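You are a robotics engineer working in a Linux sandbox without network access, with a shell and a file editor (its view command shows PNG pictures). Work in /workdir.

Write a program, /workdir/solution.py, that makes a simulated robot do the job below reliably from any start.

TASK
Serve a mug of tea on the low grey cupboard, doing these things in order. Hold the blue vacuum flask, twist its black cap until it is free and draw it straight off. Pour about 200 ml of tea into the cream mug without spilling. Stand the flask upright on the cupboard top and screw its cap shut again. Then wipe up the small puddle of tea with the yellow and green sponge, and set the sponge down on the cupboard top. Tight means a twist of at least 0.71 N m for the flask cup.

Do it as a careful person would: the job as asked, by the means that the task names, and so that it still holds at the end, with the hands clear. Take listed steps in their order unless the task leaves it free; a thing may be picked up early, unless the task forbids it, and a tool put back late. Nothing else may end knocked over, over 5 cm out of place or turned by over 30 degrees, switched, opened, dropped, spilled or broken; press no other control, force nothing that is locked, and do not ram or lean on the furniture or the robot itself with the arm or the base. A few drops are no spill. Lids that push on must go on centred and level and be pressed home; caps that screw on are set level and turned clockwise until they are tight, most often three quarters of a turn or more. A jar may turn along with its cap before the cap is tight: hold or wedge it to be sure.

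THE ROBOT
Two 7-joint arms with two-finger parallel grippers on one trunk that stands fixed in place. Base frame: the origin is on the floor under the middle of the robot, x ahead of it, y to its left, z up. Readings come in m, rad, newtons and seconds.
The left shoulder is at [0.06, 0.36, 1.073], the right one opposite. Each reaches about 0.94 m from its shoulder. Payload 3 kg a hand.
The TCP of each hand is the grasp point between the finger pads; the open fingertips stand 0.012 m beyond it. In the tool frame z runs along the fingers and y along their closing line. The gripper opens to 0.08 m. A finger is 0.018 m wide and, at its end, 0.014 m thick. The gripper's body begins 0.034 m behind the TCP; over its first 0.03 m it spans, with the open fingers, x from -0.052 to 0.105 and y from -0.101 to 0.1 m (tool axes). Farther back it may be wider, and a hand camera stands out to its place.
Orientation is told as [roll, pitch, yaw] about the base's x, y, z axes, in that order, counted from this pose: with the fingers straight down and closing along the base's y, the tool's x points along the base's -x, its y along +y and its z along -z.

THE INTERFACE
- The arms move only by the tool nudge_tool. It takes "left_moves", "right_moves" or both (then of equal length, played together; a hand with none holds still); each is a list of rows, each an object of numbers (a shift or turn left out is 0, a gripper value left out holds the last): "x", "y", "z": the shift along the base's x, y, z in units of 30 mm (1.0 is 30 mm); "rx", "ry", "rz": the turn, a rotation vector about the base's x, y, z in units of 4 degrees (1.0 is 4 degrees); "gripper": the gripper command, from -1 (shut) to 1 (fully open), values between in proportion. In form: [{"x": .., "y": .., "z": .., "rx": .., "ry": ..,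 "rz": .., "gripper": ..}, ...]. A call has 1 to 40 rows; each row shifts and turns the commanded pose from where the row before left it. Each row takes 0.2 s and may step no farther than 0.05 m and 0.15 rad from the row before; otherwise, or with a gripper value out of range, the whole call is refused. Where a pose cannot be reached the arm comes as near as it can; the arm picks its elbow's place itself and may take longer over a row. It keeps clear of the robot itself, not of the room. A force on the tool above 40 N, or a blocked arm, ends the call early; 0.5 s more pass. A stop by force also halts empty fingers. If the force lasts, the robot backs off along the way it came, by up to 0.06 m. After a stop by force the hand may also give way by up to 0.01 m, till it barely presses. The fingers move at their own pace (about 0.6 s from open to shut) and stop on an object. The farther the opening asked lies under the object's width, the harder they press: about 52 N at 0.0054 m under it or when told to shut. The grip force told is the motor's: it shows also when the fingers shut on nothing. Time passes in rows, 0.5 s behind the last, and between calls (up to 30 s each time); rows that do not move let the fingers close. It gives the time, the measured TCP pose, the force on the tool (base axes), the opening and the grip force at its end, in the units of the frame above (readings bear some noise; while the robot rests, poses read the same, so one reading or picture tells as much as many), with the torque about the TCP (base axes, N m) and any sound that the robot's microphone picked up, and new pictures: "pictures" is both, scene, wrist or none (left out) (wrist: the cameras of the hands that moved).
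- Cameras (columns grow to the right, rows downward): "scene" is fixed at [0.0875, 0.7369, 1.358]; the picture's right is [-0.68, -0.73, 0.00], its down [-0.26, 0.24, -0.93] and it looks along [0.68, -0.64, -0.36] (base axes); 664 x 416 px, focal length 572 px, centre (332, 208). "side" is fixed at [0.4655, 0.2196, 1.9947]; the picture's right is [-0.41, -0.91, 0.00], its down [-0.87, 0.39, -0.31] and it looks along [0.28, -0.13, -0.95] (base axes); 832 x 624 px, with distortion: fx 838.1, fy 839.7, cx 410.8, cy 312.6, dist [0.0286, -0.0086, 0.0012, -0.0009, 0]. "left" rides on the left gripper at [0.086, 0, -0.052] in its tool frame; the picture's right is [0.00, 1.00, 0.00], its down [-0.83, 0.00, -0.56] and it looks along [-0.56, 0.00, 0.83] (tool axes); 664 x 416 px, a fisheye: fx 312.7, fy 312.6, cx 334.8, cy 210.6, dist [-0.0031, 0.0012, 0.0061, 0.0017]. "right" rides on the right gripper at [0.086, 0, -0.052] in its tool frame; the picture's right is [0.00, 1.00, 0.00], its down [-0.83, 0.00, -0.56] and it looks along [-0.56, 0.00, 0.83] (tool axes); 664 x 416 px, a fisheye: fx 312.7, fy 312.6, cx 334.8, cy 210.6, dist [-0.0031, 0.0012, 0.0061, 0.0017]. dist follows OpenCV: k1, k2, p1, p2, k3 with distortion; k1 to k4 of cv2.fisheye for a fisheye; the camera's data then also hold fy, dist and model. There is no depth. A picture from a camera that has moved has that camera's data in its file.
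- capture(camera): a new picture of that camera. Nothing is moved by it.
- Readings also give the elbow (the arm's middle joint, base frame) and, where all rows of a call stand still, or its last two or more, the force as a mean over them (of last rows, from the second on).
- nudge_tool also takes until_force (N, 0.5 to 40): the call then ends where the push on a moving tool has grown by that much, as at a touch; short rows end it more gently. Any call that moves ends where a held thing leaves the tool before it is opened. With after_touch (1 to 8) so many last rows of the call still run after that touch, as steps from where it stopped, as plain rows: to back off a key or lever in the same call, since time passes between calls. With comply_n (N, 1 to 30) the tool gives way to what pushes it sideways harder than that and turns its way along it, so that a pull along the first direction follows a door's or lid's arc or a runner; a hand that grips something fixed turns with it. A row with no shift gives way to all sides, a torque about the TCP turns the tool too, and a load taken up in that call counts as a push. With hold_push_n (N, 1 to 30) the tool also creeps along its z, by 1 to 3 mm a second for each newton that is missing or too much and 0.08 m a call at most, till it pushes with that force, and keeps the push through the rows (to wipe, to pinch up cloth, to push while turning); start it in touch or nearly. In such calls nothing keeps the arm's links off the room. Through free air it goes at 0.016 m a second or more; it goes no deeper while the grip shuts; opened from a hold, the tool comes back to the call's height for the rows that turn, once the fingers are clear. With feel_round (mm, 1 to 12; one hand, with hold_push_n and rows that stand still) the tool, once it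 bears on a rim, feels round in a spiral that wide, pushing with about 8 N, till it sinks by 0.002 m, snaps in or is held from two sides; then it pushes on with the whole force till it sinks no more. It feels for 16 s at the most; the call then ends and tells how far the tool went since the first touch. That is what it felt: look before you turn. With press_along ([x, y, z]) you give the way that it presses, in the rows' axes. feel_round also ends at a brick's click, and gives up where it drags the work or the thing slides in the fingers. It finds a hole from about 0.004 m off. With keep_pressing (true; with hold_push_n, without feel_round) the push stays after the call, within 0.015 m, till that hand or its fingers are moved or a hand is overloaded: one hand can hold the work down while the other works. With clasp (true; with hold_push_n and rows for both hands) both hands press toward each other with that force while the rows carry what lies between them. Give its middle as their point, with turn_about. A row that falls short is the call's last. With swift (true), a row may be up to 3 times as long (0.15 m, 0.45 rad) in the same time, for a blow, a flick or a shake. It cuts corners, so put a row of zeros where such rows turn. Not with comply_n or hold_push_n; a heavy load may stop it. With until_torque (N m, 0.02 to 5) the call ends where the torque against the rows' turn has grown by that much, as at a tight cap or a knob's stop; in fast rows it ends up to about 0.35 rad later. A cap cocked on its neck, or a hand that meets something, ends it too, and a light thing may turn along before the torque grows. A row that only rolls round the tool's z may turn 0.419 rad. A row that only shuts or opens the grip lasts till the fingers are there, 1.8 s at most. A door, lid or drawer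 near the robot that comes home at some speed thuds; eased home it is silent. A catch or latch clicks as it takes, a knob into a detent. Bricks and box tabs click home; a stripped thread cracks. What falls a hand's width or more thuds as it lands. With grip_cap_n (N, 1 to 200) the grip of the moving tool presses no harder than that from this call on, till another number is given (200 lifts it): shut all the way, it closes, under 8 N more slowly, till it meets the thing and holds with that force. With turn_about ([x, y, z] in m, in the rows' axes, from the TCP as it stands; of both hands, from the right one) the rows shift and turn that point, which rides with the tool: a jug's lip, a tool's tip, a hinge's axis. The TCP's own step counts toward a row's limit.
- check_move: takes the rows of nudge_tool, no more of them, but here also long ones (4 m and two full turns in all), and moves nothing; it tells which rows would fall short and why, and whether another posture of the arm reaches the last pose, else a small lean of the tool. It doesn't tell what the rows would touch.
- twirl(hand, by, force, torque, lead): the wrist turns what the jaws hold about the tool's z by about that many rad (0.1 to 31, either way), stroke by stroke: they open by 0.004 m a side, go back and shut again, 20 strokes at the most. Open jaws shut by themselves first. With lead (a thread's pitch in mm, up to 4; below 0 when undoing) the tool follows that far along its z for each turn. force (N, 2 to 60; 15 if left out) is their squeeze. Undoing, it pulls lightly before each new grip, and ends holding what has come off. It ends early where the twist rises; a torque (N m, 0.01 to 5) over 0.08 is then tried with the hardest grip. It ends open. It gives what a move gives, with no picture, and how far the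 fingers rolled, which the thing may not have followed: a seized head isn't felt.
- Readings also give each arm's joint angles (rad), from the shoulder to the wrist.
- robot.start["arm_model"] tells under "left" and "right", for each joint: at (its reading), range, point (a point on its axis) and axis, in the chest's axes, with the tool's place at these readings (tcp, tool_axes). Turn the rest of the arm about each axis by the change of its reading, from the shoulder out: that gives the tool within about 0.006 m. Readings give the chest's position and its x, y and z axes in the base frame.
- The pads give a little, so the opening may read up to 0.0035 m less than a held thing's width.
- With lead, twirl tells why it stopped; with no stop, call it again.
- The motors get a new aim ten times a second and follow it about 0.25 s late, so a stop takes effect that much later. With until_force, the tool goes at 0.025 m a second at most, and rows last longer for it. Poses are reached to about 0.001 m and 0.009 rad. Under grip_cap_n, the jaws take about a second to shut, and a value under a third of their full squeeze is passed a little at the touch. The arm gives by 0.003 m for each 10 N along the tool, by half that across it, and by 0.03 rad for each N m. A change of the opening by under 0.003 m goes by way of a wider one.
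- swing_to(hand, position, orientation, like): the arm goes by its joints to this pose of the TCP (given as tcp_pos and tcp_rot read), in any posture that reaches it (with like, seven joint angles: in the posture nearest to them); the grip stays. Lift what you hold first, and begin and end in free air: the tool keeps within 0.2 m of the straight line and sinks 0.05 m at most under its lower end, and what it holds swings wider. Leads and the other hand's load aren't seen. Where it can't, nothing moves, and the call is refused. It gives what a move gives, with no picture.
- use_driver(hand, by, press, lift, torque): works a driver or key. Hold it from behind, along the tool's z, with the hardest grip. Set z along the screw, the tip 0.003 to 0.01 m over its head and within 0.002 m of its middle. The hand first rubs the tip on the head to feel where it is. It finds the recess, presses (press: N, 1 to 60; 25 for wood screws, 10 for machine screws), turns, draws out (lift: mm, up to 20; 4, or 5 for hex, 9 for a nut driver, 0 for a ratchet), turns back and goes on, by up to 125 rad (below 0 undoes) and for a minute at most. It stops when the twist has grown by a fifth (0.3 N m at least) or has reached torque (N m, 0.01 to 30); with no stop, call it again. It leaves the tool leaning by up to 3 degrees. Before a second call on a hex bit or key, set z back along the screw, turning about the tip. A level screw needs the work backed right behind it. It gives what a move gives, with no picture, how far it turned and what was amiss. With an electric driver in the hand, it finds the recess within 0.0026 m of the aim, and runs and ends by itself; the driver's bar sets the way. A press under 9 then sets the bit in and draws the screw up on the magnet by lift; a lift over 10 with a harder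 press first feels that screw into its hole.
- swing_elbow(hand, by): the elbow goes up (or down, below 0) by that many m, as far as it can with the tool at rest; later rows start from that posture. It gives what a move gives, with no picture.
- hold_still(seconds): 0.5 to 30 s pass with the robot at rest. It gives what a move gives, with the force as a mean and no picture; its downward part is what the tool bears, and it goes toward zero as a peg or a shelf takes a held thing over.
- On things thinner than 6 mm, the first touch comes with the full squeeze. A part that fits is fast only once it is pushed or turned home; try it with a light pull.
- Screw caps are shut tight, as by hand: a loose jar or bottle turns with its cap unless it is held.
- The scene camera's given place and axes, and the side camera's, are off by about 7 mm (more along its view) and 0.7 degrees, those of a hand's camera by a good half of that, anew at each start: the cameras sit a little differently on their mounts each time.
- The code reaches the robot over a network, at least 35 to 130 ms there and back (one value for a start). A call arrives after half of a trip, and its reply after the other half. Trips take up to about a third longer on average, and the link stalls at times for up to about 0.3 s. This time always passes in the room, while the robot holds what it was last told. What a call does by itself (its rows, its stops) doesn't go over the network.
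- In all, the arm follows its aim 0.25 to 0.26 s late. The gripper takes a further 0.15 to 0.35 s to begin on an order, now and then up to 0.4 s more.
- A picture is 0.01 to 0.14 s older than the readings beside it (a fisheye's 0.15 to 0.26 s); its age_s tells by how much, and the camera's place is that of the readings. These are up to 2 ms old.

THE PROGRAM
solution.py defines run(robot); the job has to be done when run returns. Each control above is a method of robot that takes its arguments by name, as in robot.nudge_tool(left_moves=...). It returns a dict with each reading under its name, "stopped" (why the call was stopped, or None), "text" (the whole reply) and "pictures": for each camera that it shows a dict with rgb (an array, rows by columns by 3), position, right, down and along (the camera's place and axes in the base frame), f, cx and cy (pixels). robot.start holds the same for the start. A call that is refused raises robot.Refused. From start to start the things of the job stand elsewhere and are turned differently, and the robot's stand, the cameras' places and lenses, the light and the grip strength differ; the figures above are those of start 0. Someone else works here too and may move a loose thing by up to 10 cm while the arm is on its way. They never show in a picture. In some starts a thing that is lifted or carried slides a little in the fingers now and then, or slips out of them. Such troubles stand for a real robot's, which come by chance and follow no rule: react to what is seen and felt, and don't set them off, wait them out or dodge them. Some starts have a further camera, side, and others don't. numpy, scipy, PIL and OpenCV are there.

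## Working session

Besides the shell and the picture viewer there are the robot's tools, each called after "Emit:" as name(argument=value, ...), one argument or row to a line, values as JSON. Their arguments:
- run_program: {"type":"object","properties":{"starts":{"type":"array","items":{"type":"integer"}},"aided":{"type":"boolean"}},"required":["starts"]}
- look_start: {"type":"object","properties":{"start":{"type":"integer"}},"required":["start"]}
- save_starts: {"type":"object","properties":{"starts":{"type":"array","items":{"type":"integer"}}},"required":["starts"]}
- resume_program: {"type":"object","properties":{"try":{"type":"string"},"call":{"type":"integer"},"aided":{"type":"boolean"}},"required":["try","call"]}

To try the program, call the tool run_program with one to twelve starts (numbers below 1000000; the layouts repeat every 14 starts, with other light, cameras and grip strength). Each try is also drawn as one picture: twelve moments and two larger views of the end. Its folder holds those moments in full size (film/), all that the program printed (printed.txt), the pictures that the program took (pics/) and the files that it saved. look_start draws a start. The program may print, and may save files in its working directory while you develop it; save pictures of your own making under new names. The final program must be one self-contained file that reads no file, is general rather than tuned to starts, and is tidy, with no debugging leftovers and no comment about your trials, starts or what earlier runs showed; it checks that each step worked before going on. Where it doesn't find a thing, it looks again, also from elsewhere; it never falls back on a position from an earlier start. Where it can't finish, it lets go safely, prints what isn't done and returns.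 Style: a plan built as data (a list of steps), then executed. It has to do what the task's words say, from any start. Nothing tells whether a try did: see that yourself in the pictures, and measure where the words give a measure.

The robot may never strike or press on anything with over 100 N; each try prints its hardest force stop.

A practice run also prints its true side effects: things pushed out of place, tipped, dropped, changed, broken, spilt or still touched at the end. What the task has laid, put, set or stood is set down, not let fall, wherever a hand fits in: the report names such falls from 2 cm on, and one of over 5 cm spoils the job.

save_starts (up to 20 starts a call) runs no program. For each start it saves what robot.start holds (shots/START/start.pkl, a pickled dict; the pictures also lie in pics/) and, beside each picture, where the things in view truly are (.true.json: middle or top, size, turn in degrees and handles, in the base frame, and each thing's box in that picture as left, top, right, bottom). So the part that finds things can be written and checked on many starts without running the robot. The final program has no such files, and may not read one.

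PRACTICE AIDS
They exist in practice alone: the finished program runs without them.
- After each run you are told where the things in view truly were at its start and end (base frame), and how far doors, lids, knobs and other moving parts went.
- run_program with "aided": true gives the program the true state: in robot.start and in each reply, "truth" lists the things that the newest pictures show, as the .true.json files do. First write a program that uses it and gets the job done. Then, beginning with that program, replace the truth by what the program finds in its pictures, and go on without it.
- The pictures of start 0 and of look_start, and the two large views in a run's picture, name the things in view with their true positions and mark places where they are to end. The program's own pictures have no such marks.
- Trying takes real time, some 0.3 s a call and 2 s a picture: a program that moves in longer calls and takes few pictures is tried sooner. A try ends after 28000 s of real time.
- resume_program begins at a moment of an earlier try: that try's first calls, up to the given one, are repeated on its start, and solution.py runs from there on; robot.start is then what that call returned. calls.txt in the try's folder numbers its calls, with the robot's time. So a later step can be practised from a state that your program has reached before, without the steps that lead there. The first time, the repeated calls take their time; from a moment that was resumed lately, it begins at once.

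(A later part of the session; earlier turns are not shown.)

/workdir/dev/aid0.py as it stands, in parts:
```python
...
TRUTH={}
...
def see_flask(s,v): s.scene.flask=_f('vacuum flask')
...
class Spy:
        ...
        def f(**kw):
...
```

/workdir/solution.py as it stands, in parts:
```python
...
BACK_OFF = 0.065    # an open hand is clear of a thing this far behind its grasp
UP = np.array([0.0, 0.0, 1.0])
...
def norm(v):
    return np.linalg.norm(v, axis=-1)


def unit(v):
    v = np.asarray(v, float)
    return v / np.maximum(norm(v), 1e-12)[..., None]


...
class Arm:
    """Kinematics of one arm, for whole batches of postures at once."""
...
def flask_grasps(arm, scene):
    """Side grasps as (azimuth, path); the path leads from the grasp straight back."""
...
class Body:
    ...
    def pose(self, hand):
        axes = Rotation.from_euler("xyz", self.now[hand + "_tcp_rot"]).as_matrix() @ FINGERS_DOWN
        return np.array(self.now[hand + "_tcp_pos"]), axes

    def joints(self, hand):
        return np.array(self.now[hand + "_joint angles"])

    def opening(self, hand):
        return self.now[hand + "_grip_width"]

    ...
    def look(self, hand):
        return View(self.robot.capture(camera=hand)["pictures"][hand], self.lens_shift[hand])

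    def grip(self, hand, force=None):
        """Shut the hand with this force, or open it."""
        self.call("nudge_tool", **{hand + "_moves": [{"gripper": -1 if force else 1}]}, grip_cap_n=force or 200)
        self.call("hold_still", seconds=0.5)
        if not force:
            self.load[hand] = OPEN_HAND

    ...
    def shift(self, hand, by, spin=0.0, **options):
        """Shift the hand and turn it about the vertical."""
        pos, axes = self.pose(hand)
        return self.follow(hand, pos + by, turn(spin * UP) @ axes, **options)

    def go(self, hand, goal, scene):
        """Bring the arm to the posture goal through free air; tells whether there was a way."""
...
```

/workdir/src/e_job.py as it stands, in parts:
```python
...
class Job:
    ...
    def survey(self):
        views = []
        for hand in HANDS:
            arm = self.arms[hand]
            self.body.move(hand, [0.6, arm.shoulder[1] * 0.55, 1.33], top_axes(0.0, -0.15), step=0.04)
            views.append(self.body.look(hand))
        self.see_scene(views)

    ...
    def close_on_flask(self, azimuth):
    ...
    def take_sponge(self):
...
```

Emit:
resume_program(
  try="009_start8",
  call=20,
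  aided=true,
)

```text
start 8: the program ran to its end; ended at 119 s after 43 calls; force stops 0; side effects: flask is still touched; flask/cap is still touched; sponge was laid on the spill, not wiped over it; picture: runs/012_start8/film.png
truly, at the start (base frame, m): vacuum flask middle [0.83, -0.071, 0.926], turned -105.0 degrees; mug middle [0.638, -0.139, 0.847], turned 87.0 degrees; low cupboard top top [0.795, 0.1, 0.8], turned -90.0 degrees; sponge middle [0.925, 0.165, 0.816]; flask cup middle [0.83, -0.071, 1.032], turned -105.0 degrees
truly, at the end (base frame, m): vacuum flask middle [0.711, -0.071, 0.947], turned -104.0 degrees; mug middle [0.638, -0.139, 0.847], turned 87.0 degrees; low cupboard top top [0.795, 0.1, 0.8], turned -90.0 degrees; sponge middle [0.925, 0.165, 0.816]; flask cup middle [0.713, -0.071, 1.053], turned -104.0 degrees
.6 g53.1 F [0.5, -0.6, -8.1] Ttool [-0.03  0.02  0.01] off [66 -1  1] ax [-1.    0.01  0.01] -104.0 1
side 55.3 [ 0.7095 -0.0415  1.0148] w72.6 g53.1 F [-0.1, -0.2, -7.4] Ttool [0.02 0.01 0.03] off [66 -1  1] ax [-1.    0.01  0.02] -104.0 1
side 56.2 [ 0.7111 -0.0688  1.0131] w72.6 g52.6 F [0.6, -0.3, -7.8] Ttool [ 0.03 -0.   -0.01] off [66 -1  2] ax [-1.    0.01  0.01] -104.0 1
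side 57.2 [ 0.7097 -0.0376  1.0125] w72.6 g53.2 F [0.3, -0.6, -8.0] Ttool [0.01 0.03 0.02] off [67  0  1] ax [-1.    0.01  0.02] -104.0 1
side 58.1 [ 0.7101 -0.068   1.013 ] w72.6 g52.8 F [-0.3, -0.7, -7.7] Ttool [0.04 0.04 0.03] off [66 -1  1] ax [-1.    0.01  0.01] -104.0 1
still 68.7 [ 0.7101 -0.068   1.0126] w72.6 g52.8 F [-0.3, 0.4, -8.3] Ttool [-0.    0.01 -0.  ] off [66 -1  1] ax [-1.    0.01  0.01] -104.0 1
still 79.2 [ 0.7101 -0.068   1.0126] w72.6 g53.1 F [0.1, 0.4, -7.4] Ttool [ 0.02 -0.01 -0.02] off [66 -1  1] ax [-1.    0.01  0.01] -104.0 1
still 89.8 [ 0.7101 -0.068   1.0126] w72.6 g52.9 F [-0.5, 0.2, -7.4] Ttool [ 0.02 -0.01  0.02] off [66 -1  1] ax [-1.    0.01  0.01] -104.0 1
still 100.3 [ 0.7101 -0.068   1.0127] w72.6 g52.4 F [-0.2, 0.1, -8.1] Ttool [ 0.01  0.05 -0.04] off [66 -1  1] ax [-1.    0.01  0.01] -104.0 1
still 110.9 [ 0.7101 -0.068   1.0126] w72.5 g52.5 F [0.1, -0.1, -7.2] Ttool [-0.03  0.04 -0.  ] off [66 -1  1] ax [-1.    0.01  0.01] -104.0 1
side 111.8 [ 0.7116 -0.0402  1.0137] w72.5 g52.9 F [0.0, -1.1, -7.4] Ttool [-0.02 -0.    0.07] off [66  0  1] ax [-1.    0.    0.01] -104.0 1
side 112.8 [ 0.7096 -0.0699  1.0122] w72.6 g52.8 F [-0.9, 0.5, -8.3] Ttool [-0.02 -0.03  0.04] off [66 -1  1] ax [-1.    0.02  0.01] -104.0 1
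side 113.7 [ 0.7086 -0.0387  1.0123] w72.5 g52.8 F [0.7, -0.4, -7.0] Ttool [0.01 0.02 0.  ] off [66  0  2] ax [-1.    0.    0.01] -104.0 1
side 114.7 [ 0.7079 -0.0687  1.0111] w72.6 g52.6 F [-0.6, -0.1, -8.0] Ttool [-0.02  0.05 -0.01] off [66 -1  2] ax [-1.    0.02  0.01] -104.0 1
side 115.7 [ 0.7081 -0.0394  1.0126] w72.5 g53.0 F [-0.5, -0.8, -7.9] Ttool [ 0.   -0.01  0.04] off [66 -1  1] ax [-1.    0.01  0.01] -104.0 1
side 116.6 [ 0.7087 -0.0696  1.0125] w72.6 g52.8 F [-0.1, -0.4, -7.6] Ttool [0.02 0.01 0.02] off [66 -1  2] ax [-1.    0.02  0.  ] -104.0 1
side 117.5 [ 0.7098 -0.0391  1.0138] w72.5 g52.4 F [0.1, -0.5, -7.1] Ttool [0.01 0.01 0.04] off [66  0  1] ax [-1.    0.01  0.01] -104.0 1
side 118.5 [ 0.7111 -0.0692  1.0132] w72.6 g52.5 F [0.4, -0.1, -7.3] Ttool [-0.   -0.01 -0.03] off [66 -1  1] ax [-1.    0.01  0.01] -104.0 1
```

```bash
cd /workdir; cut -c1-300 runs/012_start8/printed.txt | head -34 
```

```text
start 24.7 [ 0.8294 -0.0695  0.9658] w72.6 g52.5 F [-1.0, 0.5, -1.0] Ttool [-0.05 -0.04  0.  ] off [39 -1  2] ax [-1.   -0.    0.01] -105.0 0
up 25.5 [ 0.8296 -0.0707  0.9705] w72.6 g53.1 F [-0.1, 0.2, -7.9] Ttool [-0.03  0.03  0.03] off [40  0  3] ax [-1.   -0.01  0.  ] -105.0 0
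up 26.4 [ 0.8299 -0.0706  0.9804] w72.6 g53.0 F [0.5, -0.4, -8.2] Ttool [-0.01  0.02  0.  ] off [39  0  3] ax [-1. -0.  0.] -105.0 0
up 27.6 [ 0.8289 -0.071   0.9932] w72.6 g53.4 F [-1.8, 1.8, 5.3] Ttool [-0.    0.04 -0.11] off [66  0  1] ax [-1.    0.01  0.02] -103.0 1
up 28.4 [ 0.829  -0.0693  0.9933] w72.6 g53.4 F [-0.6, -1.1, -7.2] Ttool [ 0.02 -0.06  0.04] off [66 -1  0] ax [-1.    0.02  0.02] -103.0 1
up 29.3 [ 0.8285 -0.0695  1.0057] w72.6 g52.9 F [0.5, 0.4, -7.3] Ttool [0.01 0.   0.01] off [66 -1  1] ax [-1.    0.01  0.03] -103.0 1
up 30.0 [ 0.8279 -0.0704  1.0123] w72.6 g53.0 F [-0.2, -0.6, -7.4] Ttool [ 0.01 -0.03  0.03] off [66  0  1] ax [-1.    0.01  0.02] -103.0 1
side 30.8 [ 0.8167 -0.0686  1.0124] w72.6 g52.3 F [1.0, 0.6, -7.6] Ttool [0.06 0.02 0.01] off [65 -1  0] ax [-1.    0.01  0.03] -103.0 1
side 31.5 [ 0.8036 -0.0689  1.0119] w72.6 g52.7 F [-0.6, -0.2, -8.1] Ttool [-0.    0.01  0.01] off [66 -1  1] ax [-1.    0.02  0.02] -103.0 1
side 32.3 [ 0.7921 -0.068   1.0126] w72.6 g52.8 F [0.5, 0.1, -8.7] Ttool [-0.01  0.01  0.01] off [66 -1  1] ax [-1.    0.01  0.02] -103.0 1
side 33.0 [ 0.7806 -0.068   1.0123] w72.6 g52.8 F [0.7, -0.6, -8.4] Ttool [0.04 0.01 0.06] off [66 -1  1] ax [-1.    0.02  0.02] -103.0 1
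side 33.9 [ 0.7688 -0.0688  1.0126] w72.6 g52.6 F [-0.5, 0.6, -7.4] Ttool [-0.04  0.02  0.01] off [66 -1  0] ax [-1.    0.01  0.03] -103.0 1
side 34.7 [ 0.757  -0.0701  1.0125] w72.6 g52.9 F [-0.2, 0.1, -7.3] Ttool [ 0.03 -0.02  0.04] off [66 -1  1] ax [-1.    0.02  0.02] -103.0 1
side 35.4 [ 0.745  -0.0707  1.0121] w72.6 g52.6 F [0.4, 0.0, -7.7] Ttool [ 0.05 -0.03  0.03] off [66 -1  0] ax [-1.    0.01  0.03] -103.0 1
side 36.2 [ 0.7328 -0.0703  1.0112] w72.6 g52.8 F [-0.4, -0.4, -7.6] Ttool [-0.    0.03  0.02] off [65 -1  1] ax [-1.    0.02  0.02] -103.0 1
side 36.9 [ 0.7212 -0.0702  1.0126] w72.6 g52.6 F [1.1, 0.1, -7.8] Ttool [-0.01 -0.04  0.03] off [66 -1  1] ax [-1.    0.01  0.02] -104.0 1
side 37.7 [ 0.7094 -0.0703  1.0128] w72.6 g53.2 F [0.4, -0.2, -7.2] Ttool [-0.    0.01 -0.  ] off [66 -1  1] ax [-1.    0.01  0.03] -103.0 1
still 40.2 [ 0.7097 -0.0701  1.0127] w72.6 g52.8 F [0.5, 0.6, -7.8] Ttool [ 0.01  0.02 -0.03] off [66 -1  1] ax [-1.    0.02  0.02] -103.0 1
still 42.8 [ 0.7097 -0.0701  1.0127] w72.6 g52.5 F [-0.5, 0.1, -6.9] Ttool [ 0.02 -0.02  0.02] off [66 -1  1] ax [-1.    0.02  0.02] -104.0 1
still 45.3 [ 0.7097 -0.0701  1.0127] w72.6 g52.8 F [-0.5, 0.1, -7.3] Ttool [-0.01  0.01  0.02] off [66 -1  1] ax [-1.    0.02  0.02] -104.0 1
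still 47.9 [ 0.7097 -0.0701  1.0127] w72.6 g52.9 F [0.4, -0.4, -6.7] Ttool [0.01 0.04 0.01] off [66 -1  1] ax [-1.    0.02  0.02] -104.0 1
still 50.5 [ 0.7097 -0.0701  1.0127] w72.6 g52.7 F [0.4, -0.5, -8.0] Ttool [0.   0.01 0.03] off [66 -1  1] ax [-1.    0.02  0.02] -104.0 1
side 51.4 [ 0.7084 -0.04    1.0137] w72.6 g53.0 F [-0.1, 0.3, -7.7] Ttool [-0.    0.01 -0.01] off [66 -1  1] ax [-1.    0.02  0.02] -104.0 1
side 52.4 [ 0.7104 -0.071   1.0149] w72.6 g52.8 F [-0.1, 0.2, -6.7] Ttool [ 0.01 -0.03 -0.02] off [66 -1  1] ax [-1.    0.02  0.02] -104.0 1
side 53.3 [ 0.71   -0.0408  1.0145] w72.6 g52.7 F [-0.2, 0.1, -6.9] Ttool [ 0.01 -0.01  0.  ] off [66 -1  2] ax [-1.    0.01  0.01] -104.0 1
side 54.3 [ 0.7091 -0.0729  1.0147] w72.6 g53.1 F [0.5, -0.6, -8.1] Ttool [-0.03  0.02  0.01] off [66 -1  1] ax [-1.    0.01  0.01] -104.0 1
side 55.3 [ 0.7095 -0.0415  1.0148] w72.6 g53.1 F [-0.1, -0.2, -7.4] Ttool [0.02 0.01 0.03] off [66 -1  1] ax [-1.    0.01  0.02] -104.0 1
side 56.2 [ 0.7111 -0.0688  1.0131] w72.6 g52.6 F [0.6, -0.3, -7.8] Ttool [ 0.03 -0.   -0.01] off [66 -1  2] ax [-1.    0.01  0.01] -104.0 1
side 57.2 [ 0.7097 -0.0376  1.0125] w72.6 g53.2 F [0.3, -0.6, -8.0] Ttool [0.01 0.03 0.02] off [67  0  1] ax [-1.    0.01  0.02] -104.0 1
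side 58.1 [ 0.7101 -0.068   1.013 ] w72.6 g52.8 F [-0.3, -0.7, -7.7] Ttool [0.04 0.04 0.03] off [66 -1  1] ax [-1.    0.01  0.01] -104.0 1
still 68.7 [ 0.7101 -0.068   1.0126] w72.6 g52.8 F [-0.3, 0.4, -8.3] Ttool [-0.    0.01 -0.  ] off [66 -1  1] ax [-1.    0.01  0.01] -104.0 1
still 79.2 [ 0.7101 -0.068   1.0126] w72.6 g53.1 F [0.1, 0.4, -7.4] Ttool [ 0.02 -0.01 -0.02] off [66 -1  1] ax [-1.    0.01  0.01] -104.0 1
still 89.8 [ 0.7101 -0.068   1.0126] w72.6 g52.9 F [-0.5, 0.2, -7.4] Ttool [ 0.02 -0.01  0.02] off [66 -1  1] ax [-1.    0.01  0.01] -104.0 1
still 100.3 [ 0.7101 -0.068   1.0127] w72.6 g52.4 F [-0.2, 0.1, -8.1] Ttool [ 0.01  0.05 -0.04] off [66 -1  1] ax [-1.    0.01  0.01] -104.0 1
```

```bash
cd /workdir/dev; cat > x4.py <<'EOF'

def _x(robot):
    job=Job(robot); b=job.body; out=[]
    job.survey()
    h='right'; job.holder=h
    gr=flask_grasps(job.arms[h],job.scene)
    az,g=gr[0]
    job.go(h,g.joints[-1]); b.look(h); job.see_flask(0)
    job.close_on_flask(az)
    state={}
    def watch(n,h,tag):
        p,R=b.pose(h); f=TRUTH[n]; off=(np.array(f['centre'])-p)@R*1000
        ax=unit(np.array(TRUTH['flask cup']['centre'])-f['centre'])@R if n!='sponge' else np.zeros(3)
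        o=state.setdefault(n,off)
        if norm(off-o)>2.9: out.append(f"EVENT {n} {tag} t={b.now['time']:.0f} z={p[2]:.3f} {o.round()}->{off.round()} ax{ax.round(2)} tilt {f.get('tilt')} w{b.opening(h)*1000:.1f} F{b.now[h+'_force']} stop {b.now['stopped']} sound {b.now.get('sound')}"); state[n]=off
    for rep in range(2):
        state.clear(); watch('vacuum flask',h,'')
        for k in range(3): b.shift(h,0.02*UP); watch('vacuum flask',h,f'r{rep} up{k}')
        for k in range(8): b.shift(h,np.array([-0.05*(-1)**k,0,0])); watch('vacuum flask',h,f'r{rep} side{k}')
        b.shift(h,-0.08*UP,step=0.005,until_force=3); b.shift(h,-0.001*UP)
        b.grip(h); job.see_flask(0)
        if TRUTH['vacuum flask'].get('tilt',0)>10: break
        if rep==0: job.close_on_flask(az)
    b.shift(h,-BACK_OFF*b.pose(h)[1][:,2]); job.go(h,Arm.HOME)
    job.take_sponge(); h=job.wiper; watch('sponge',h,'')
    for k in range(3): b.shift(h,0.02*UP); watch('sponge',h,f'up{k}')
    for k in range(8): b.shift(h,np.array([-0.05*(-1)**k,0,0])); watch('sponge',h,f'side{k}')
    return out
def run(robot):
    import io,contextlib,traceback
    spy=Spy(robot); buf=io.StringIO(); out=[]
    with contextlib.redirect_stdout(buf):
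        try: out=_x(spy)
        except Exception: traceback.print_exc(file=buf)
    open('log.txt','w').write(buf.getvalue())
    print('\n'.join([l[:200] for l in buf.getvalue().split('\n') if 'MOVED' in l or 'Failed' in l or 'Error' in l]+out))
EOF
cat ../src/[a-e]_*.py aid0.py x4.py > ../solution.py
```

```text
(no output)
```

Emit:
run_program(
  starts=[25,39,53,67,81,95,109,123,137,151,165,179],
  aided=true,
)

```text
start 25: the program ran to its end; ended at 96 s after 77 calls; force stops 0; side effects: sponge is still touched; sponge was laid on the spill, not wiped over it; picture: runs/013_start25/film.png
truly, at the start (base frame, m): vacuum flask middle [0.73, -0.115, 0.926], turned -95.0 degrees; mug middle [0.836, -0.253, 0.847], turned -65.0 degrees; low cupboard top top [0.795, 0.05, 0.8], turned -90.0 degrees; sponge middle [0.664, 0.308, 0.816]; flask cup middle [0.73, -0.115, 1.032], turned -95.0 degrees
truly, at the end (base frame, m): vacuum flask middle [0.731, -0.116, 0.926], turned -95.0 degrees; mug middle [0.836, -0.253, 0.847], turned -65.0 degrees; low cupboard top top [0.795, 0.05, 0.8], turned -90.0 degrees; sponge middle [0.664, 0.308, 0.876]; flask cup middle [0.731, -0.116, 1.032], turned -95.0 degrees
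truly, parts that move: left low cupboard door turns from 0 (shut) to 108 (open) degrees: 0 at the start, 0 to 0 on the way, 0 at the end

start 39: the program ran to its end; ended at 96 s after 77 calls; force stops 0; side effects: sponge is still touched; sponge was laid on the spill, not wiped over it; picture: runs/013_start39/film.png
truly, at the start (base frame, m): vacuum flask middle [0.73, -0.115, 0.926], turned -95.0 degrees; mug middle [0.836, -0.253, 0.847], turned -65.0 degrees; low cupboard top top [0.795, 0.05, 0.8], turned -90.0 degrees; sponge middle [0.664, 0.308, 0.816]; flask cup middle [0.73, -0.115, 1.032], turned -95.0 degrees
truly, at the end (base frame, m): vacuum flask middle [0.732, -0.115, 0.926], turned -94.0 degrees; mug middle [0.836, -0.253, 0.847], turned -65.0 degrees; low cupboard top top [0.795, 0.05, 0.8], turned -90.0 degrees; sponge middle [0.664, 0.308, 0.874]; flask cup middle [0.732, -0.115, 1.032], turned -94.0 degrees
truly, parts that move: left low cupboard door turns from 0 (shut) to 108 (open) degrees: 0 at the start, 0 to 0 on the way, 0 at the end

start 53: the program ran to its end; ended at 103 s after 77 calls; force stops 0; side effects: sponge is still touched; sponge was laid on the spill, not wiped over it; picture: runs/013_start53/film.png
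truly, at the start (base frame, m): vacuum flask middle [0.73, -0.115, 0.926], turned -95.0 degrees; mug middle [0.836, -0.253, 0.847], turned -65.0 degrees; low cupboard top top [0.795, 0.05, 0.8], turned -90.0 degrees; sponge middle [0.664, 0.308, 0.816]; flask cup middle [0.73, -0.115, 1.032], turned -95.0 degrees
truly, at the end (base frame, m): vacuum flask middle [0.73, -0.114, 0.926], turned -95.0 degrees; mug middle [0.836, -0.253, 0.847], turned -65.0 degrees; low cupboard top top [0.795, 0.05, 0.8], turned -90.0 degrees; sponge middle [0.664, 0.309, 0.875]; flask cup middle [0.73, -0.114, 1.032], turned -95.0 degrees
truly, parts that move: left low cupboard door turns from 0 (shut) to 108 (open) degrees: 0 at the start, 0 to 0 on the way, 0 at the end

start 67: the program ran to its end; ended at 99 s after 77 calls; force stops 0; side effects: sponge is still touched; sponge was laid on the spill, not wiped over it; picture: runs/013_start67/film.png
truly, at the start (base frame, m): vacuum flask middle [0.73, -0.115, 0.926], turned -95.0 degrees; mug middle [0.836, -0.253, 0.847], turned -65.0 degrees; low cupboard top top [0.795, 0.05, 0.8], turned -90.0 degrees; sponge middle [0.664, 0.308, 0.816]; flask cup middle [0.73, -0.115, 1.032], turned -95.0 degrees
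truly, at the end (base frame, m): vacuum flask middle [0.73, -0.113, 0.926], turned -93.0 degrees; mug middle [0.836, -0.253, 0.847], turned -65.0 degrees; low cupboard top top [0.795, 0.05, 0.8], turned -90.0 degrees; sponge middle [0.663, 0.308, 0.877]; flask cup middle [0.73, -0.113, 1.032], turned -93.0 degrees
truly, parts that move: left low cupboard door turns from 0 (shut) to 108 (open) degrees: 0 at the start, 0 to 0 on the way, 0 at the end
53 61s nudge r [ 0.732 -0.119  0.966] w79.8 F[ 0.06  0.22 -0.79] Tz-0.01 MOVED vacuum flask [ 0.733 -0.115  0.927]->[ 0.73  -0.113  0.926]
EVENT vacuum flask r1 side3 t=51 z=1.024 [37. -0.  4.]->[40.  0.  3.] ax[-1. -0.  0.] tilt 0 w72.8 F[0.1, -0.4, -8.7] stop None sound None

start 81: the program ran to its end; ended at 97 s after 77 calls; force stops 0; side effects: sponge is still touched; sponge was laid on the spill, not wiped over it; picture: runs/013_start81/film.png
truly, at the start (base frame, m): vacuum flask middle [0.73, -0.115, 0.926], turned -95.0 degrees; mug middle [0.836, -0.253, 0.847], turned -65.0 degrees; low cupboard top top [0.795, 0.05, 0.8], turned -90.0 degrees; sponge middle [0.664, 0.308, 0.816]; flask cup middle [0.73, -0.115, 1.032], turned -95.0 degrees
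truly, at the end (base frame, m): vacuum flask middle [0.73, -0.115, 0.926], turned -97.0 degrees; mug middle [0.836, -0.253, 0.847], turned -65.0 degrees; low cupboard top top [0.795, 0.05, 0.8], turned -90.0 degrees; sponge middle [0.664, 0.309, 0.873]; flask cup middle [0.73, -0.115, 1.032], turned -97.0 degrees
truly, parts that move: left low cupboard door turns from 0 (shut) to 108 (open) degrees: 0 at the start, 0 to 0 on the way, 0 at the end
EVENT vacuum flask r1 side0 t=46 z=1.025 [38.  0.  3.]->[44. -0.  3.] ax[-1.    0.01  0.  ] tilt 1 w72.9 F[0.0, -0.3, -7.6] stop None sound None

start 95: the program ran to its end; ended at 102 s after 77 calls; force stops 0; side effects: sponge is still touched; sponge was laid on the spill, not wiped over it; picture: runs/013_start95/film.png
truly, at the start (base frame, m): vacuum flask middle [0.73, -0.115, 0.926], turned -95.0 degrees; mug middle [0.836, -0.253, 0.847], turned -65.0 degrees; low cupboard top top [0.795, 0.05, 0.8], turned -90.0 degrees; sponge middle [0.664, 0.308, 0.816]; flask cup middle [0.73, -0.115, 1.032], turned -95.0 degrees
truly, at the end (base frame, m): vacuum flask middle [0.734, -0.117, 0.926], turned -97.0 degrees; mug middle [0.836, -0.253, 0.847], turned -65.0 degrees; low cupboard top top [0.795, 0.05, 0.8], turned -90.0 degrees; sponge middle [0.664, 0.307, 0.875]; flask cup middle [0.734, -0.117, 1.032], turned -97.0 degrees
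truly, parts that move: left low cupboard door turns from 0 (shut) to 108 (open) degrees: 0 at the start, 0 to 0 on the way, 0 at the end
32 38s nudge r [ 0.731 -0.118  0.968] w80.2 F[-0.07  0.19 -2.23] Tz0.01 MOVED vacuum flask [ 0.731 -0.115  0.927]->[ 0.735 -0.116  0.926]

start 109: the program ran to its end; ended at 101 s after 77 calls; force stops 0; side effects: sponge is still touched; sponge was laid on the spill, not wiped over it; picture: runs/013_start109/film.png
truly, at the start (base frame, m): vacuum flask middle [0.73, -0.115, 0.926], turned -95.0 degrees; mug middle [0.836, -0.253, 0.847], turned -65.0 degrees; low cupboard top top [0.795, 0.05, 0.8], turned -90.0 degrees; sponge middle [0.664, 0.308, 0.816]; flask cup middle [0.73, -0.115, 1.032], turned -95.0 degrees
truly, at the end (base frame, m): vacuum flask middle [0.73, -0.116, 0.926], turned -95.0 degrees; mug middle [0.836, -0.253, 0.847], turned -65.0 degrees; low cupboard top top [0.795, 0.05, 0.8], turned -90.0 degrees; sponge middle [0.664, 0.308, 0.876]; flask cup middle [0.73, -0.116, 1.032], turned -95.0 degrees
truly, parts that move: left low cupboard door turns from 0 (shut) to 108 (open) degrees: 0 at the start, 0 to 0 on the way, 0 at the end

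start 123: the program ran to its end; ended at 96 s after 77 calls; force stops 0; side effects: sponge is still touched; sponge was laid on the spill, not wiped over it; picture: runs/013_start123/film.png
truly, at the start (base frame, m): vacuum flask middle [0.73, -0.115, 0.926], turned -95.0 degrees; mug middle [0.836, -0.253, 0.847], turned -65.0 degrees; low cupboard top top [0.795, 0.05, 0.8], turned -90.0 degrees; sponge middle [0.664, 0.308, 0.816]; flask cup middle [0.73, -0.115, 1.032], turned -95.0 degrees
truly, at the end (base frame, m): vacuum flask middle [0.73, -0.116, 0.926], turned -95.0 degrees; mug middle [0.836, -0.253, 0.847], turned -65.0 degrees; low cupboard top top [0.795, 0.05, 0.8], turned -90.0 degrees; sponge middle [0.664, 0.309, 0.877]; flask cup middle [0.73, -0.116, 1.032], turned -95.0 degrees
truly, parts that move: left low cupboard door turns from 0 (shut) to 108 (open) degrees: 0 at the start, 0 to 0 on the way, 0 at the end

start 137: the program ran to its end; ended at 97 s after 77 calls; force stops 0; side effects: sponge is still touched; sponge was laid on the spill, not wiped over it; picture: runs/013_start137/film.png
truly, at the start (base frame, m): vacuum flask middle [0.73, -0.115, 0.926], turned -95.0 degrees; mug middle [0.836, -0.253, 0.847], turned -65.0 degrees; low cupboard top top [0.795, 0.05, 0.8], turned -90.0 degrees; sponge middle [0.664, 0.308, 0.816]; flask cup middle [0.73, -0.115, 1.032], turned -95.0 degrees
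truly, at the end (base frame, m): vacuum flask middle [0.73, -0.115, 0.926], turned -96.0 degrees; mug middle [0.836, -0.253, 0.847], turned -65.0 degrees; low cupboard top top [0.795, 0.05, 0.8], turned -90.0 degrees; sponge middle [0.663, 0.308, 0.876]; flask cup middle [0.73, -0.115, 1.032], turned -96.0 degrees
truly, parts that move: left low cupboard door turns from 0 (shut) to 108 (open) degrees: 0 at the start, 0 to 0 on the way, 0 at the end
EVENT vacuum flask r1 side3 t=49 z=1.026 [40. -0.  3.]->[45.  0.  3.] ax[-1.   -0.    0.01] tilt 0 w72.7 F[-0.1, 0.5, -8.2] stop None sound None

start 151: the program ran to its end; ended at 97 s after 77 calls; force stops 0; side effects: sponge is still touched; sponge was laid on the spill, not wiped over it; picture: runs/013_start151/film.png
truly, at the start (base frame, m): vacuum flask middle [0.73, -0.115, 0.926], turned -95.0 degrees; mug middle [0.836, -0.253, 0.847], turned -65.0 degrees; low cupboard top top [0.795, 0.05, 0.8], turned -90.0 degrees; sponge middle [0.664, 0.308, 0.816]; flask cup middle [0.73, -0.115, 1.032], turned -95.0 degrees
truly, at the end (base frame, m): vacuum flask middle [0.746, -0.116, 0.926], turned -115.0 degrees; mug middle [0.836, -0.253, 0.847], turned -65.0 degrees; low cupboard top top [0.795, 0.05, 0.8], turned -90.0 degrees; sponge middle [0.664, 0.308, 0.876]; flask cup middle [0.746, -0.116, 1.032], turned -115.0 degrees
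truly, parts that move: left low cupboard door turns from 0 (shut) to 108 (open) degrees: 0 at the start, 0 to 0 on the way, 0 at the end
32 36s nudge r [ 0.73  -0.119  0.987] w79.8 F[-0.27 -0.14 -1.3 ] Tz-0.01 MOVED vacuum flask [ 0.73  -0.117  0.927]->[ 0.734 -0.116  0.926]
41 45s nudge r [ 0.735 -0.119  1.007] w71.7 F[-0.2 -1.8  3.6] Tz-0.03 flask c@[-26   1   9] t3 MOVED vacuum flask [ 0.735 -0.116  0.946]->[ 0.741 -0.112  0.928]
42 47s nudge r [ 0.735 -0.117  1.025] w71.6 F[-1.  -0.6 -7.4] Tz0.01 flask c@[-26   1   9] t3 MOVED vacuum flask [ 0.741 -0.112  0.928]->[ 0.741 -0.11   0.945]
43 48s nudge r [ 0.685 -0.117  1.025] w71.6 F[ 0.1  0.2 -7.7] Tz0.03 flask c@[-26   2  10] t3 MOVED vacuum flask [ 0.741 -0.11   0.945]->[ 0.691 -0.11   0.945]
44 49s nudge r [ 0.735 -0.118  1.024] w71.6 F[ 0.6 -0.4 -7.7] Tz-0.02 flask c@[-26   1   9] t3 MOVED vacuum flask [ 0.691 -0.11   0.945]->[ 0.741 -0.111  0.945]
45 50s nudge r [ 0.685 -0.117  1.026] w71.6 F[ 1.1  0.1 -7.1] Tz0.01 flask c@[-25   2   9] t3 MOVED vacuum flask [ 0.741 -0.111  0.945]->[ 0.691 -0.11   0.946]
46 52s nudge r [ 0.735 -0.118  1.025] w71.6 F[-0.1 -0.2 -7.5] Tz-0.04 flask c@[-26   2   9] t3 MOVED vacuum flask [ 0.691 -0.11   0.946]->[ 0.741 -0.111  0.945]
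47 53s nudge r [ 0.685 -0.117  1.026] w71.6 F[-0.7  1.  -7.9] Tz0.01 flask c@[-25   2  10] t3 MOVED vacuum flask [ 0.741 -0.111  0.945]->[ 0.691 -0.11   0.946]
48 54s nudge r [ 0.736 -0.117  1.026] w71.6 F[ 0.3 -0.5 -7.8] Tz-0.02 flask c@[-26   1  10] t3 MOVED vacuum flask [ 0.691 -0.11   0.946]->[ 0.742 -0.11   0.946]
49 55s nudge r [ 0.685 -0.117  1.025] w71.6 F[ 0.2 -0.8 -7.7] Tz0.03 flask c@[-26   1  10] t3 MOVED vacuum flask [ 0.742 -0.11   0.946]->[ 0.691 -0.109  0.945]
50 57s nudge r [ 0.734 -0.118  1.024] w71.6 F[ 0.2 -0.8 -7.9] Tz0.0 flask c@[-26   2  10] t3 MOVED vacuum flask [ 0.691 -0.109  0.945]->[ 0.74  -0.111  0.944]
51 59s nudge r [ 0.734 -0.118  1.008] w71.6 F[-0.2 -0.1 -4.9] Tz0.02 flask c@[-25   1  10] t3 MOVED vacuum flask [ 0.74  -0.111  0.944]->[ 0.74  -0.111  0.928] stopped in row 5 (right hand): the force
55 64s nudge r [ 0.718 -0.181  1.008] w79.9 F[-0.1  0.6  1.3] Tz0.04 MOVED vacuum flask [ 0.742 -0.112  0.927]->[ 0.746 -0.116  0.926]
EVENT vacuum flask r0 up0 t=20 z=0.987 [38.  1.  3.]->[60.  0.  2.] ax[-1. -0. -0.] tilt 0 w72.9 F[-0.4, 0.0, 3.1] stop None sound None
EVENT vacuum flask r1 up1 t=45 z=1.007 [39. -1.  3.]->[79. -5.  9.] ax[-1.    0.06  0.  ] tilt 3 w71.7 F[-0.2, -1.8, 3.6] stop None sound None

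start 165: the program ran to its end; ended at 95 s after 77 calls; force stops 0; side effects: sponge is still touched; sponge was laid on the spill, not wiped over it; picture: runs/013_start165/film.png
truly, at the start (base frame, m): vacuum flask middle [0.73, -0.115, 0.926], turned -95.0 degrees; mug middle [0.836, -0.253, 0.847], turned -65.0 degrees; low cupboard top top [0.795, 0.05, 0.8], turned -90.0 degrees; sponge middle [0.664, 0.308, 0.816]; flask cup middle [0.73, -0.115, 1.032], turned -95.0 degrees
truly, at the end (base frame, m): vacuum flask middle [0.732, -0.114, 0.926], turned -95.0 degrees; mug middle [0.836, -0.253, 0.847], turned -65.0 degrees; low cupboard top top [0.795, 0.05, 0.8], turned -90.0 degrees; sponge middle [0.665, 0.307, 0.876]; flask cup middle [0.732, -0.114, 1.032], turned -95.0 degrees
truly, parts that move: left low cupboard door turns from 0 (shut) to 108 (open) degrees: 0 at the start, 0 to 0 on the way, 0 at the end

start 179: the program ran to its end; ended at 97 s after 77 calls; force stops 0; side effects: sponge is still touched; sponge was laid on the spill, not wiped over it; picture: runs/013_start179/film.png
truly, at the start (base frame, m): vacuum flask middle [0.73, -0.115, 0.926], turned -95.0 degrees; mug middle [0.836, -0.253, 0.847], turned -65.0 degrees; low cupboard top top [0.795, 0.05, 0.8], turned -90.0 degrees; sponge middle [0.664, 0.308, 0.816]; flask cup middle [0.73, -0.115, 1.032], turned -95.0 degrees
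truly, at the end (base frame, m): vacuum flask middle [0.731, -0.114, 0.926], turned -95.0 degrees; mug middle [0.836, -0.253, 0.847], turned -65.0 degrees; low cupboard top top [0.795, 0.05, 0.8], turned -90.0 degrees; sponge middle [0.665, 0.308, 0.876]; flask cup middle [0.731, -0.114, 1.032], turned -95.0 degrees
truly, parts that move: left low cupboard door turns from 0 (shut) to 108 (open) degrees: 0 at the start, 0 to 0 on the way, 0 at the end
```

```bash
cd /workdir/dev; cat > data.py <<'EOF'
import pickle,glob,cv2,numpy as np
def load(run):
    out=pickle.load(open(f'/workdir/runs/{run}/shots.pkl','rb'))
    for s in out:
        s['pic']['rgb']=cv2.imdecode(s['png'],1); s['run']=run
    return out
RUNS=sorted(p.split('/')[-2] for p in glob.glob('/workdir/runs/*/shots.pkl'))
def sheet(ims,cols,name,scale=0.5,labels=None):
    ims=[cv2.resize(np.ascontiguousarray(i),None,fx=scale,fy=scale,interpolation=cv2.INTER_AREA) for i in ims]
    if labels:
        for i,l in zip(ims,labels): cv2.putText(i,str(l),(2,12),0,0.4,(255,0,0),1)
    while len(ims)%cols: ims.append(ims[0]*0)
    cv2.imwrite(name,np.vstack([np.hstack(ims[i:i+cols]) for i in range(0,len(ims),cols)])[...,::-1])
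EOF
cat > v1.py <<'EOF'
from data import *
ims=[];lab=[]
for r in [r for r in RUNS if r.startswith('009')]:
    for s in load(r)[:2]: ims.append(s['pic']['rgb']); lab.append(r[4:]+s['cam'])
sheet(ims,4,'/workdir/z.png',0.6,lab)
S=load('009_start9'); print([(s['n'],s['who'],s['cam']) for s in S]); print({k:v for k,v in S[0]['pic'].items() if k!='rgb'})
sheet([s['pic']['rgb'] for s in S[2:]],6,'/workdir/z2.png',0.42,[f"{s['n']} {s['who']}" for s in S[2:]])
EOF
python v1.py
```

```text
[(2, 'survey', 'right'), (4, 'survey', 'left'), (10, 'take_flask', 'left'), (12, 'close_on_flask', 'left'), (14, 'close_on_flask', 'left'), (16, 'close_on_flask', 'left'), (18, 'close_on_flask', 'left'), (34, 'stand_flask', 'left'), (36, 'close_on_flask', 'left'), (38, 'close_on_flask', 'left'), (44, 'open_cap', 'right'), (52, 'open_cap', 'right'), (54, 'open_cap', 'right'), (58, 'pour.view', 'right'), (60, 'pour.view', 'right'), (63, 'pour', 'left'), (64, 'pour', 'right'), (67, 'pour', 'left'), (68, 'pour', 'right'), (99, 'pour', 'left'), (100, 'pour', 'right'), (113, 'stand_flask', 'left'), (115, 'close_on_flask', 'left'), (117, 'close_on_flask', 'left'), (119, 'close_on_flask', 'left'), (124, 'shut_cap', 'right'), (141, 'release_flask', 'left'), (147, 'take_sponge.view', 'left'), (149, 'take_sponge', 'left'), (154, 'wipe', 'left'), (164, 'lay_sponge_down', 'left'), (166, 'lay_sponge_down.view', 'left')]
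{'position': array([ 0.5243, -0.1977,  1.395 ]), 'right': array([-0.0025,  1.    , -0.0028]), 'down': array([0.9012, 0.0034, 0.4334]), 'along': array([ 0.4334, -0.0014, -0.9013]), 'f': 312.7, 'cx': 334.8, 'cy': 210.6, 'fy': 312.6, 'dist': array([-0.0031,  0.0012,  0.0061,  0.0017]), 'model': 'fisheye', 'age_s': 0.223}
```

View /workdir/z.png

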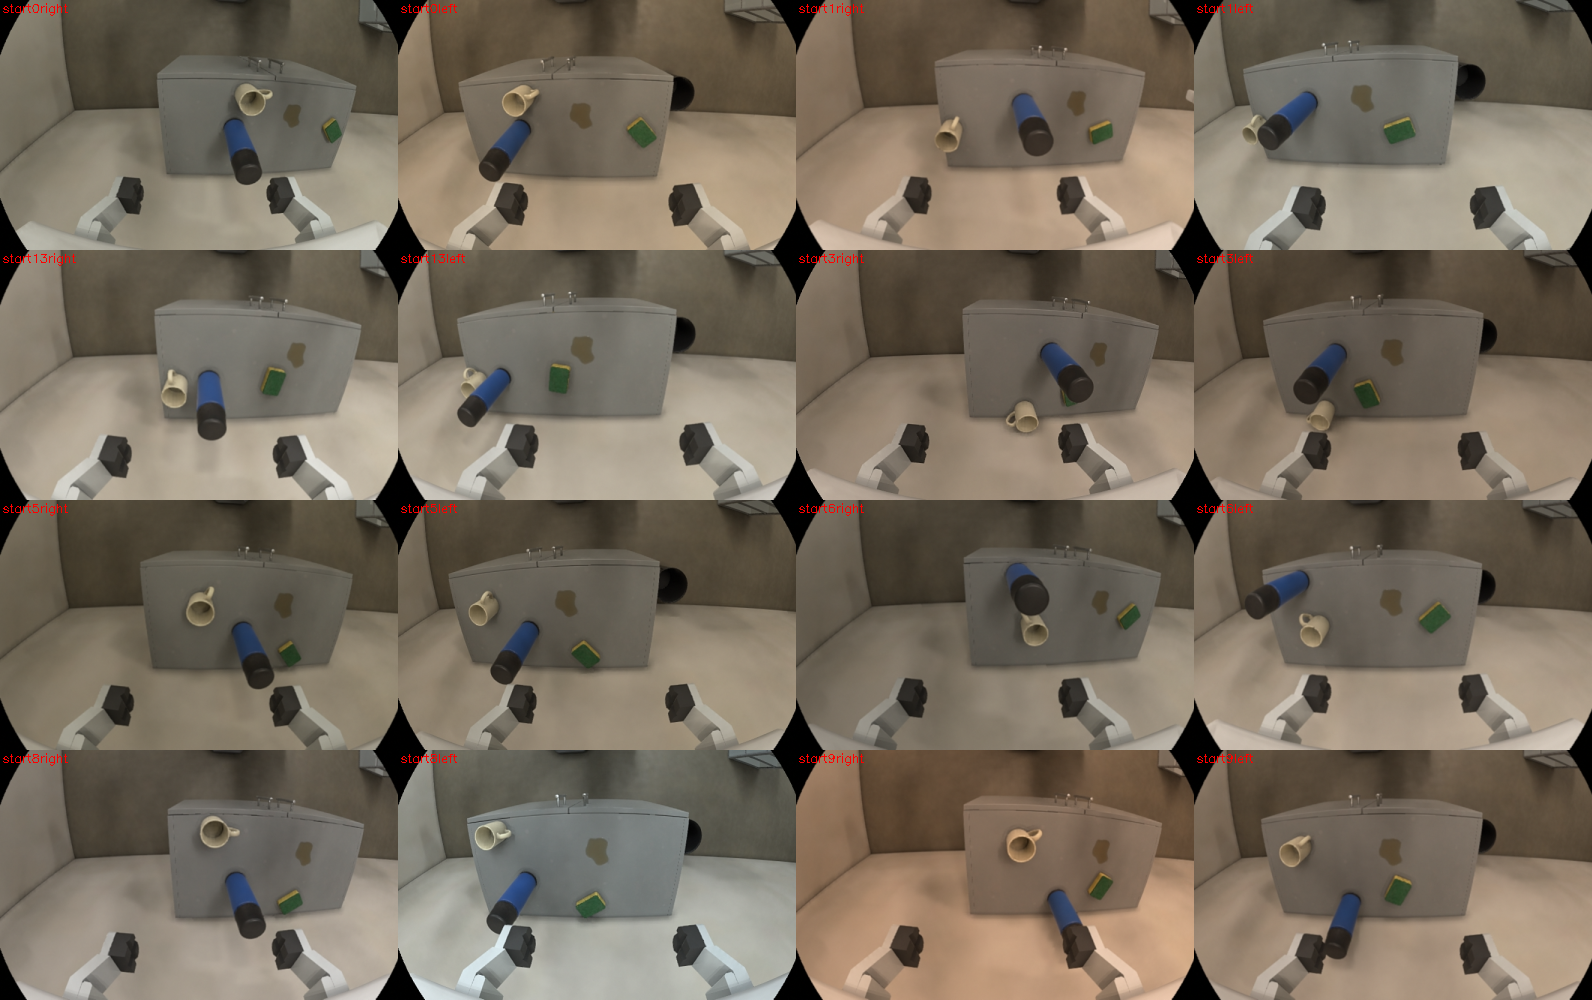

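View /workdir/z2.png

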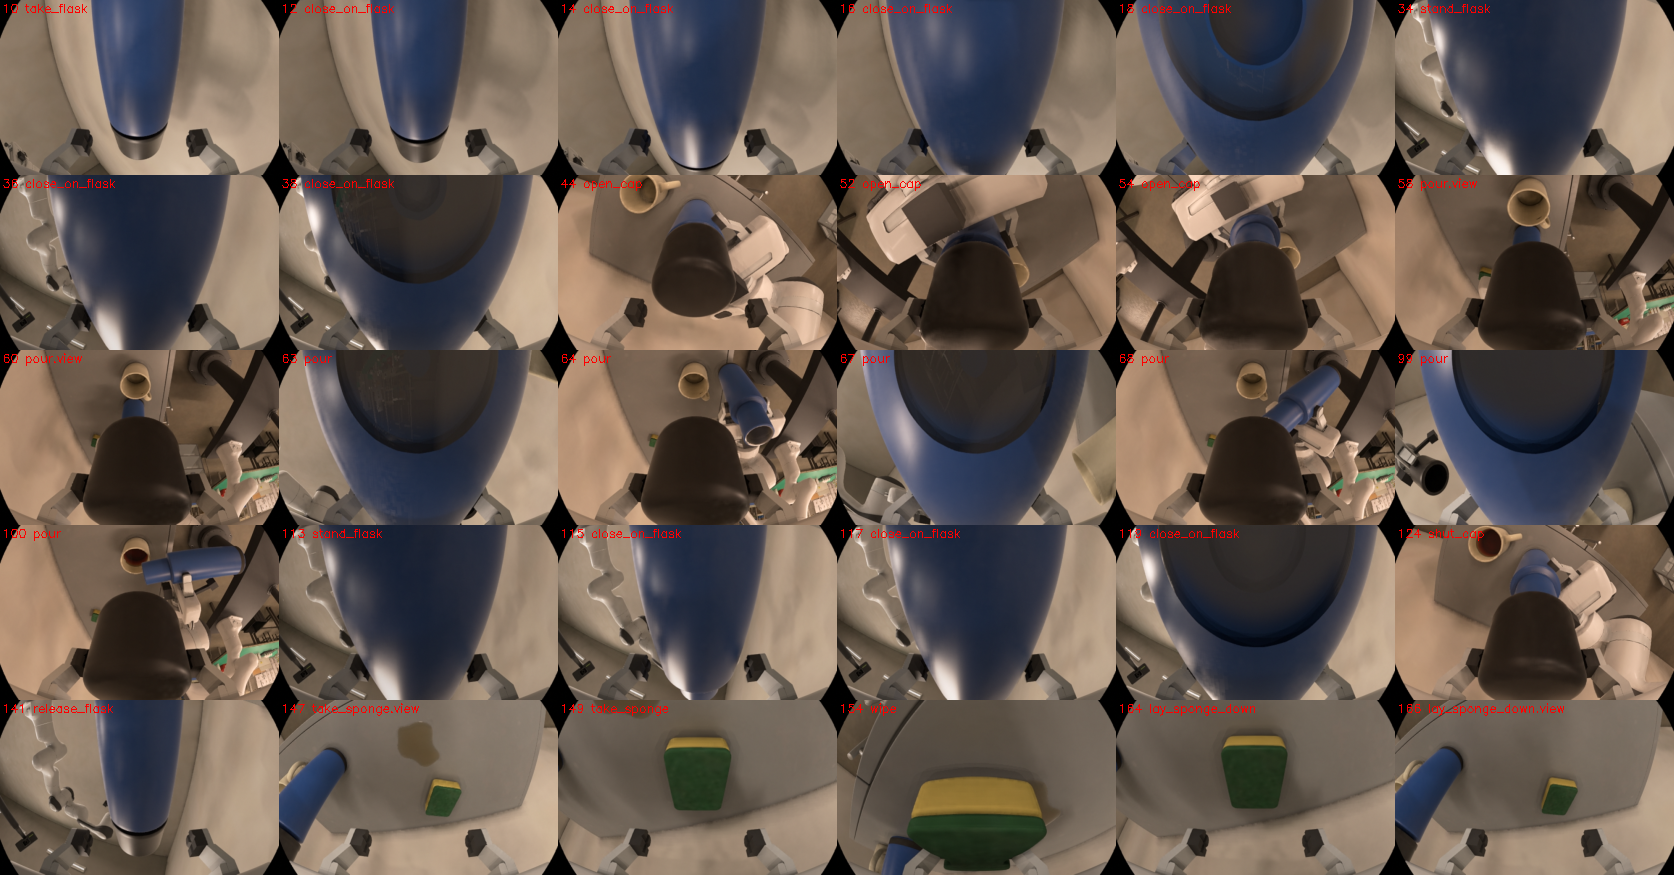

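```bash
cd /workdir; for s in 13 3 9 6; do echo "## $s"; awk '/== pour/,/poured/' runs/009_start$s/printed.txt | grep hold_ | python3 -c "
import sys,re
o=[]
for l in sys.stdin:
    m=re.search(r'^(\d+) (\d+)s .*?F\[[^\]]*?(-[\d.]+) *\] Tz\S+ vacuum @\[([^\]]*)\] t(\d+)',l) if ' r ' in l[:20] and 'vacuum' in l.split(' l [')[0] else re.search(r'^(\d+) (\d+)s .* l .*?F\[[^\]]*?(-[\d.]+) *\] Tz\S+ vacuum @\[([^\]]*)\] t(\d+)',l)
    if m: o.append(f'{m[2]}s t{m[5]} {m[3]} [{m[4]}]')
print(o[0],'|',' | '.join(o[-9:]))
"; done
```

```text
## 13
152s t47 -7.15 [39  0  2] | 206s t75 -7.12 [39 -1  3] | 210s t77 -7.06 [40  0  3] | 214s t81 -7.06 [39  0  3] | 218s t83 -6.79 [39  0  3] | 224s t86 -5.82 [39  0  3] | 236s t87 -5.37 [39  0  3] | 241s t87 -5.17 [39  0  3] | 253s t87 -5.13 [39  0  3] | 279s t0 -4.94 [39  0  3]
## 3
142s t48 -7.11 [39  0  2] | 186s t69 -7.11 [39  0  2] | 190s t72 -6.92 [39  0  2] | 194s t74 -7.09 [39  0  2] | 198s t78 -7.11 [39  0  3] | 202s t81 -7.12 [39  0  2] | 207s t84 -6.62 [39  0  3] | 212s t87 -5.84 [39  0  2] | 224s t87 -5.15 [39  0  2] | 250s t0 -5.12 [39  0  1]
## 9
158s t47 -7.07 [38  0  5] | 196s t75 -7.19 [39  0  4] | 200s t78 -7.12 [39  0  5] | 204s t81 -6.96 [39  0  4] | 208s t84 -6.81 [39  0  4] | 214s t87 -5.57 [39  1  5] | 226s t87 -5.33 [39  1  5] | 230s t87 -5.16 [38  0  5] | 243s t87 -5.06 [38  0  5] | 269s t1 -5.07 [39  0  5]
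## 6
130s t48 -7.07 [38  0  4] | 159s t69 -6.91 [38  0  3] | 163s t72 -7.05 [38  0  3] | 167s t75 -7. [38 -1  3] | 171s t78 -7.11 [38  0  4] | 175s t81 -6.95 [38  0  3] | 180s t84 -6.48 [38  0  3] | 185s t87 -5.65 [38  0  4] | 197s t87 -5.13 [38  0  4] | 223s t1 -5.06 [38  0  4]
```

```bash
cd /workdir/dev; cat cam.py | head -40; cat > v2.py <<'EOF'
from data import *
ims=[]
for r in ['009_start0','009_start3','009_start8','009_start13']:
    for s in load(r)[:2]: ims.append(s['pic']['rgb'][270:400,130:550])
sheet(ims,2,'/workdir/z.png',1.9)
EOF
python v2.py
```

```text
import cv2
class Cam:
    def __init__(s,d):
        s.o=np.array(d['position'],float); s.R=Rot.from_matrix(np.stack([d['right'],d['down'],d['along']],1)).as_matrix()
        s.K=np.array([[d['f'],0,d['cx']],[0,d.get('fy',d['f']),d['cy']],[0,0,1.0]]); s.fish=d.get('model')=='fisheye'
        s.dist=np.array(d.get('dist',np.zeros(5)),float); s.rgb=d.get('rgb')
    def project(s,X):
        X=np.asarray(X,float); c=(X.reshape(-1,3)-s.o)@s.R
        if s.fish:
            r=np.hypot(c[:,0],c[:,1])+1e-12; t=np.arctan2(r,c[:,2]); t2=t*t; k=s.dist
            uv=c[:,:2]*(t*(1+t2*(k[0]+t2*(k[1]+t2*(k[2]+t2*k[3]))))/r)[:,None]
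            uv=uv*[s.K[0,0],s.K[1,1]]+s.K[:2,2]
        else: uv=cv2.projectPoints(c,np.zeros(3),np.zeros(3),s.K,s.dist)[0][:,0]
        return uv.reshape(X.shape[:-1]+(2,))
```

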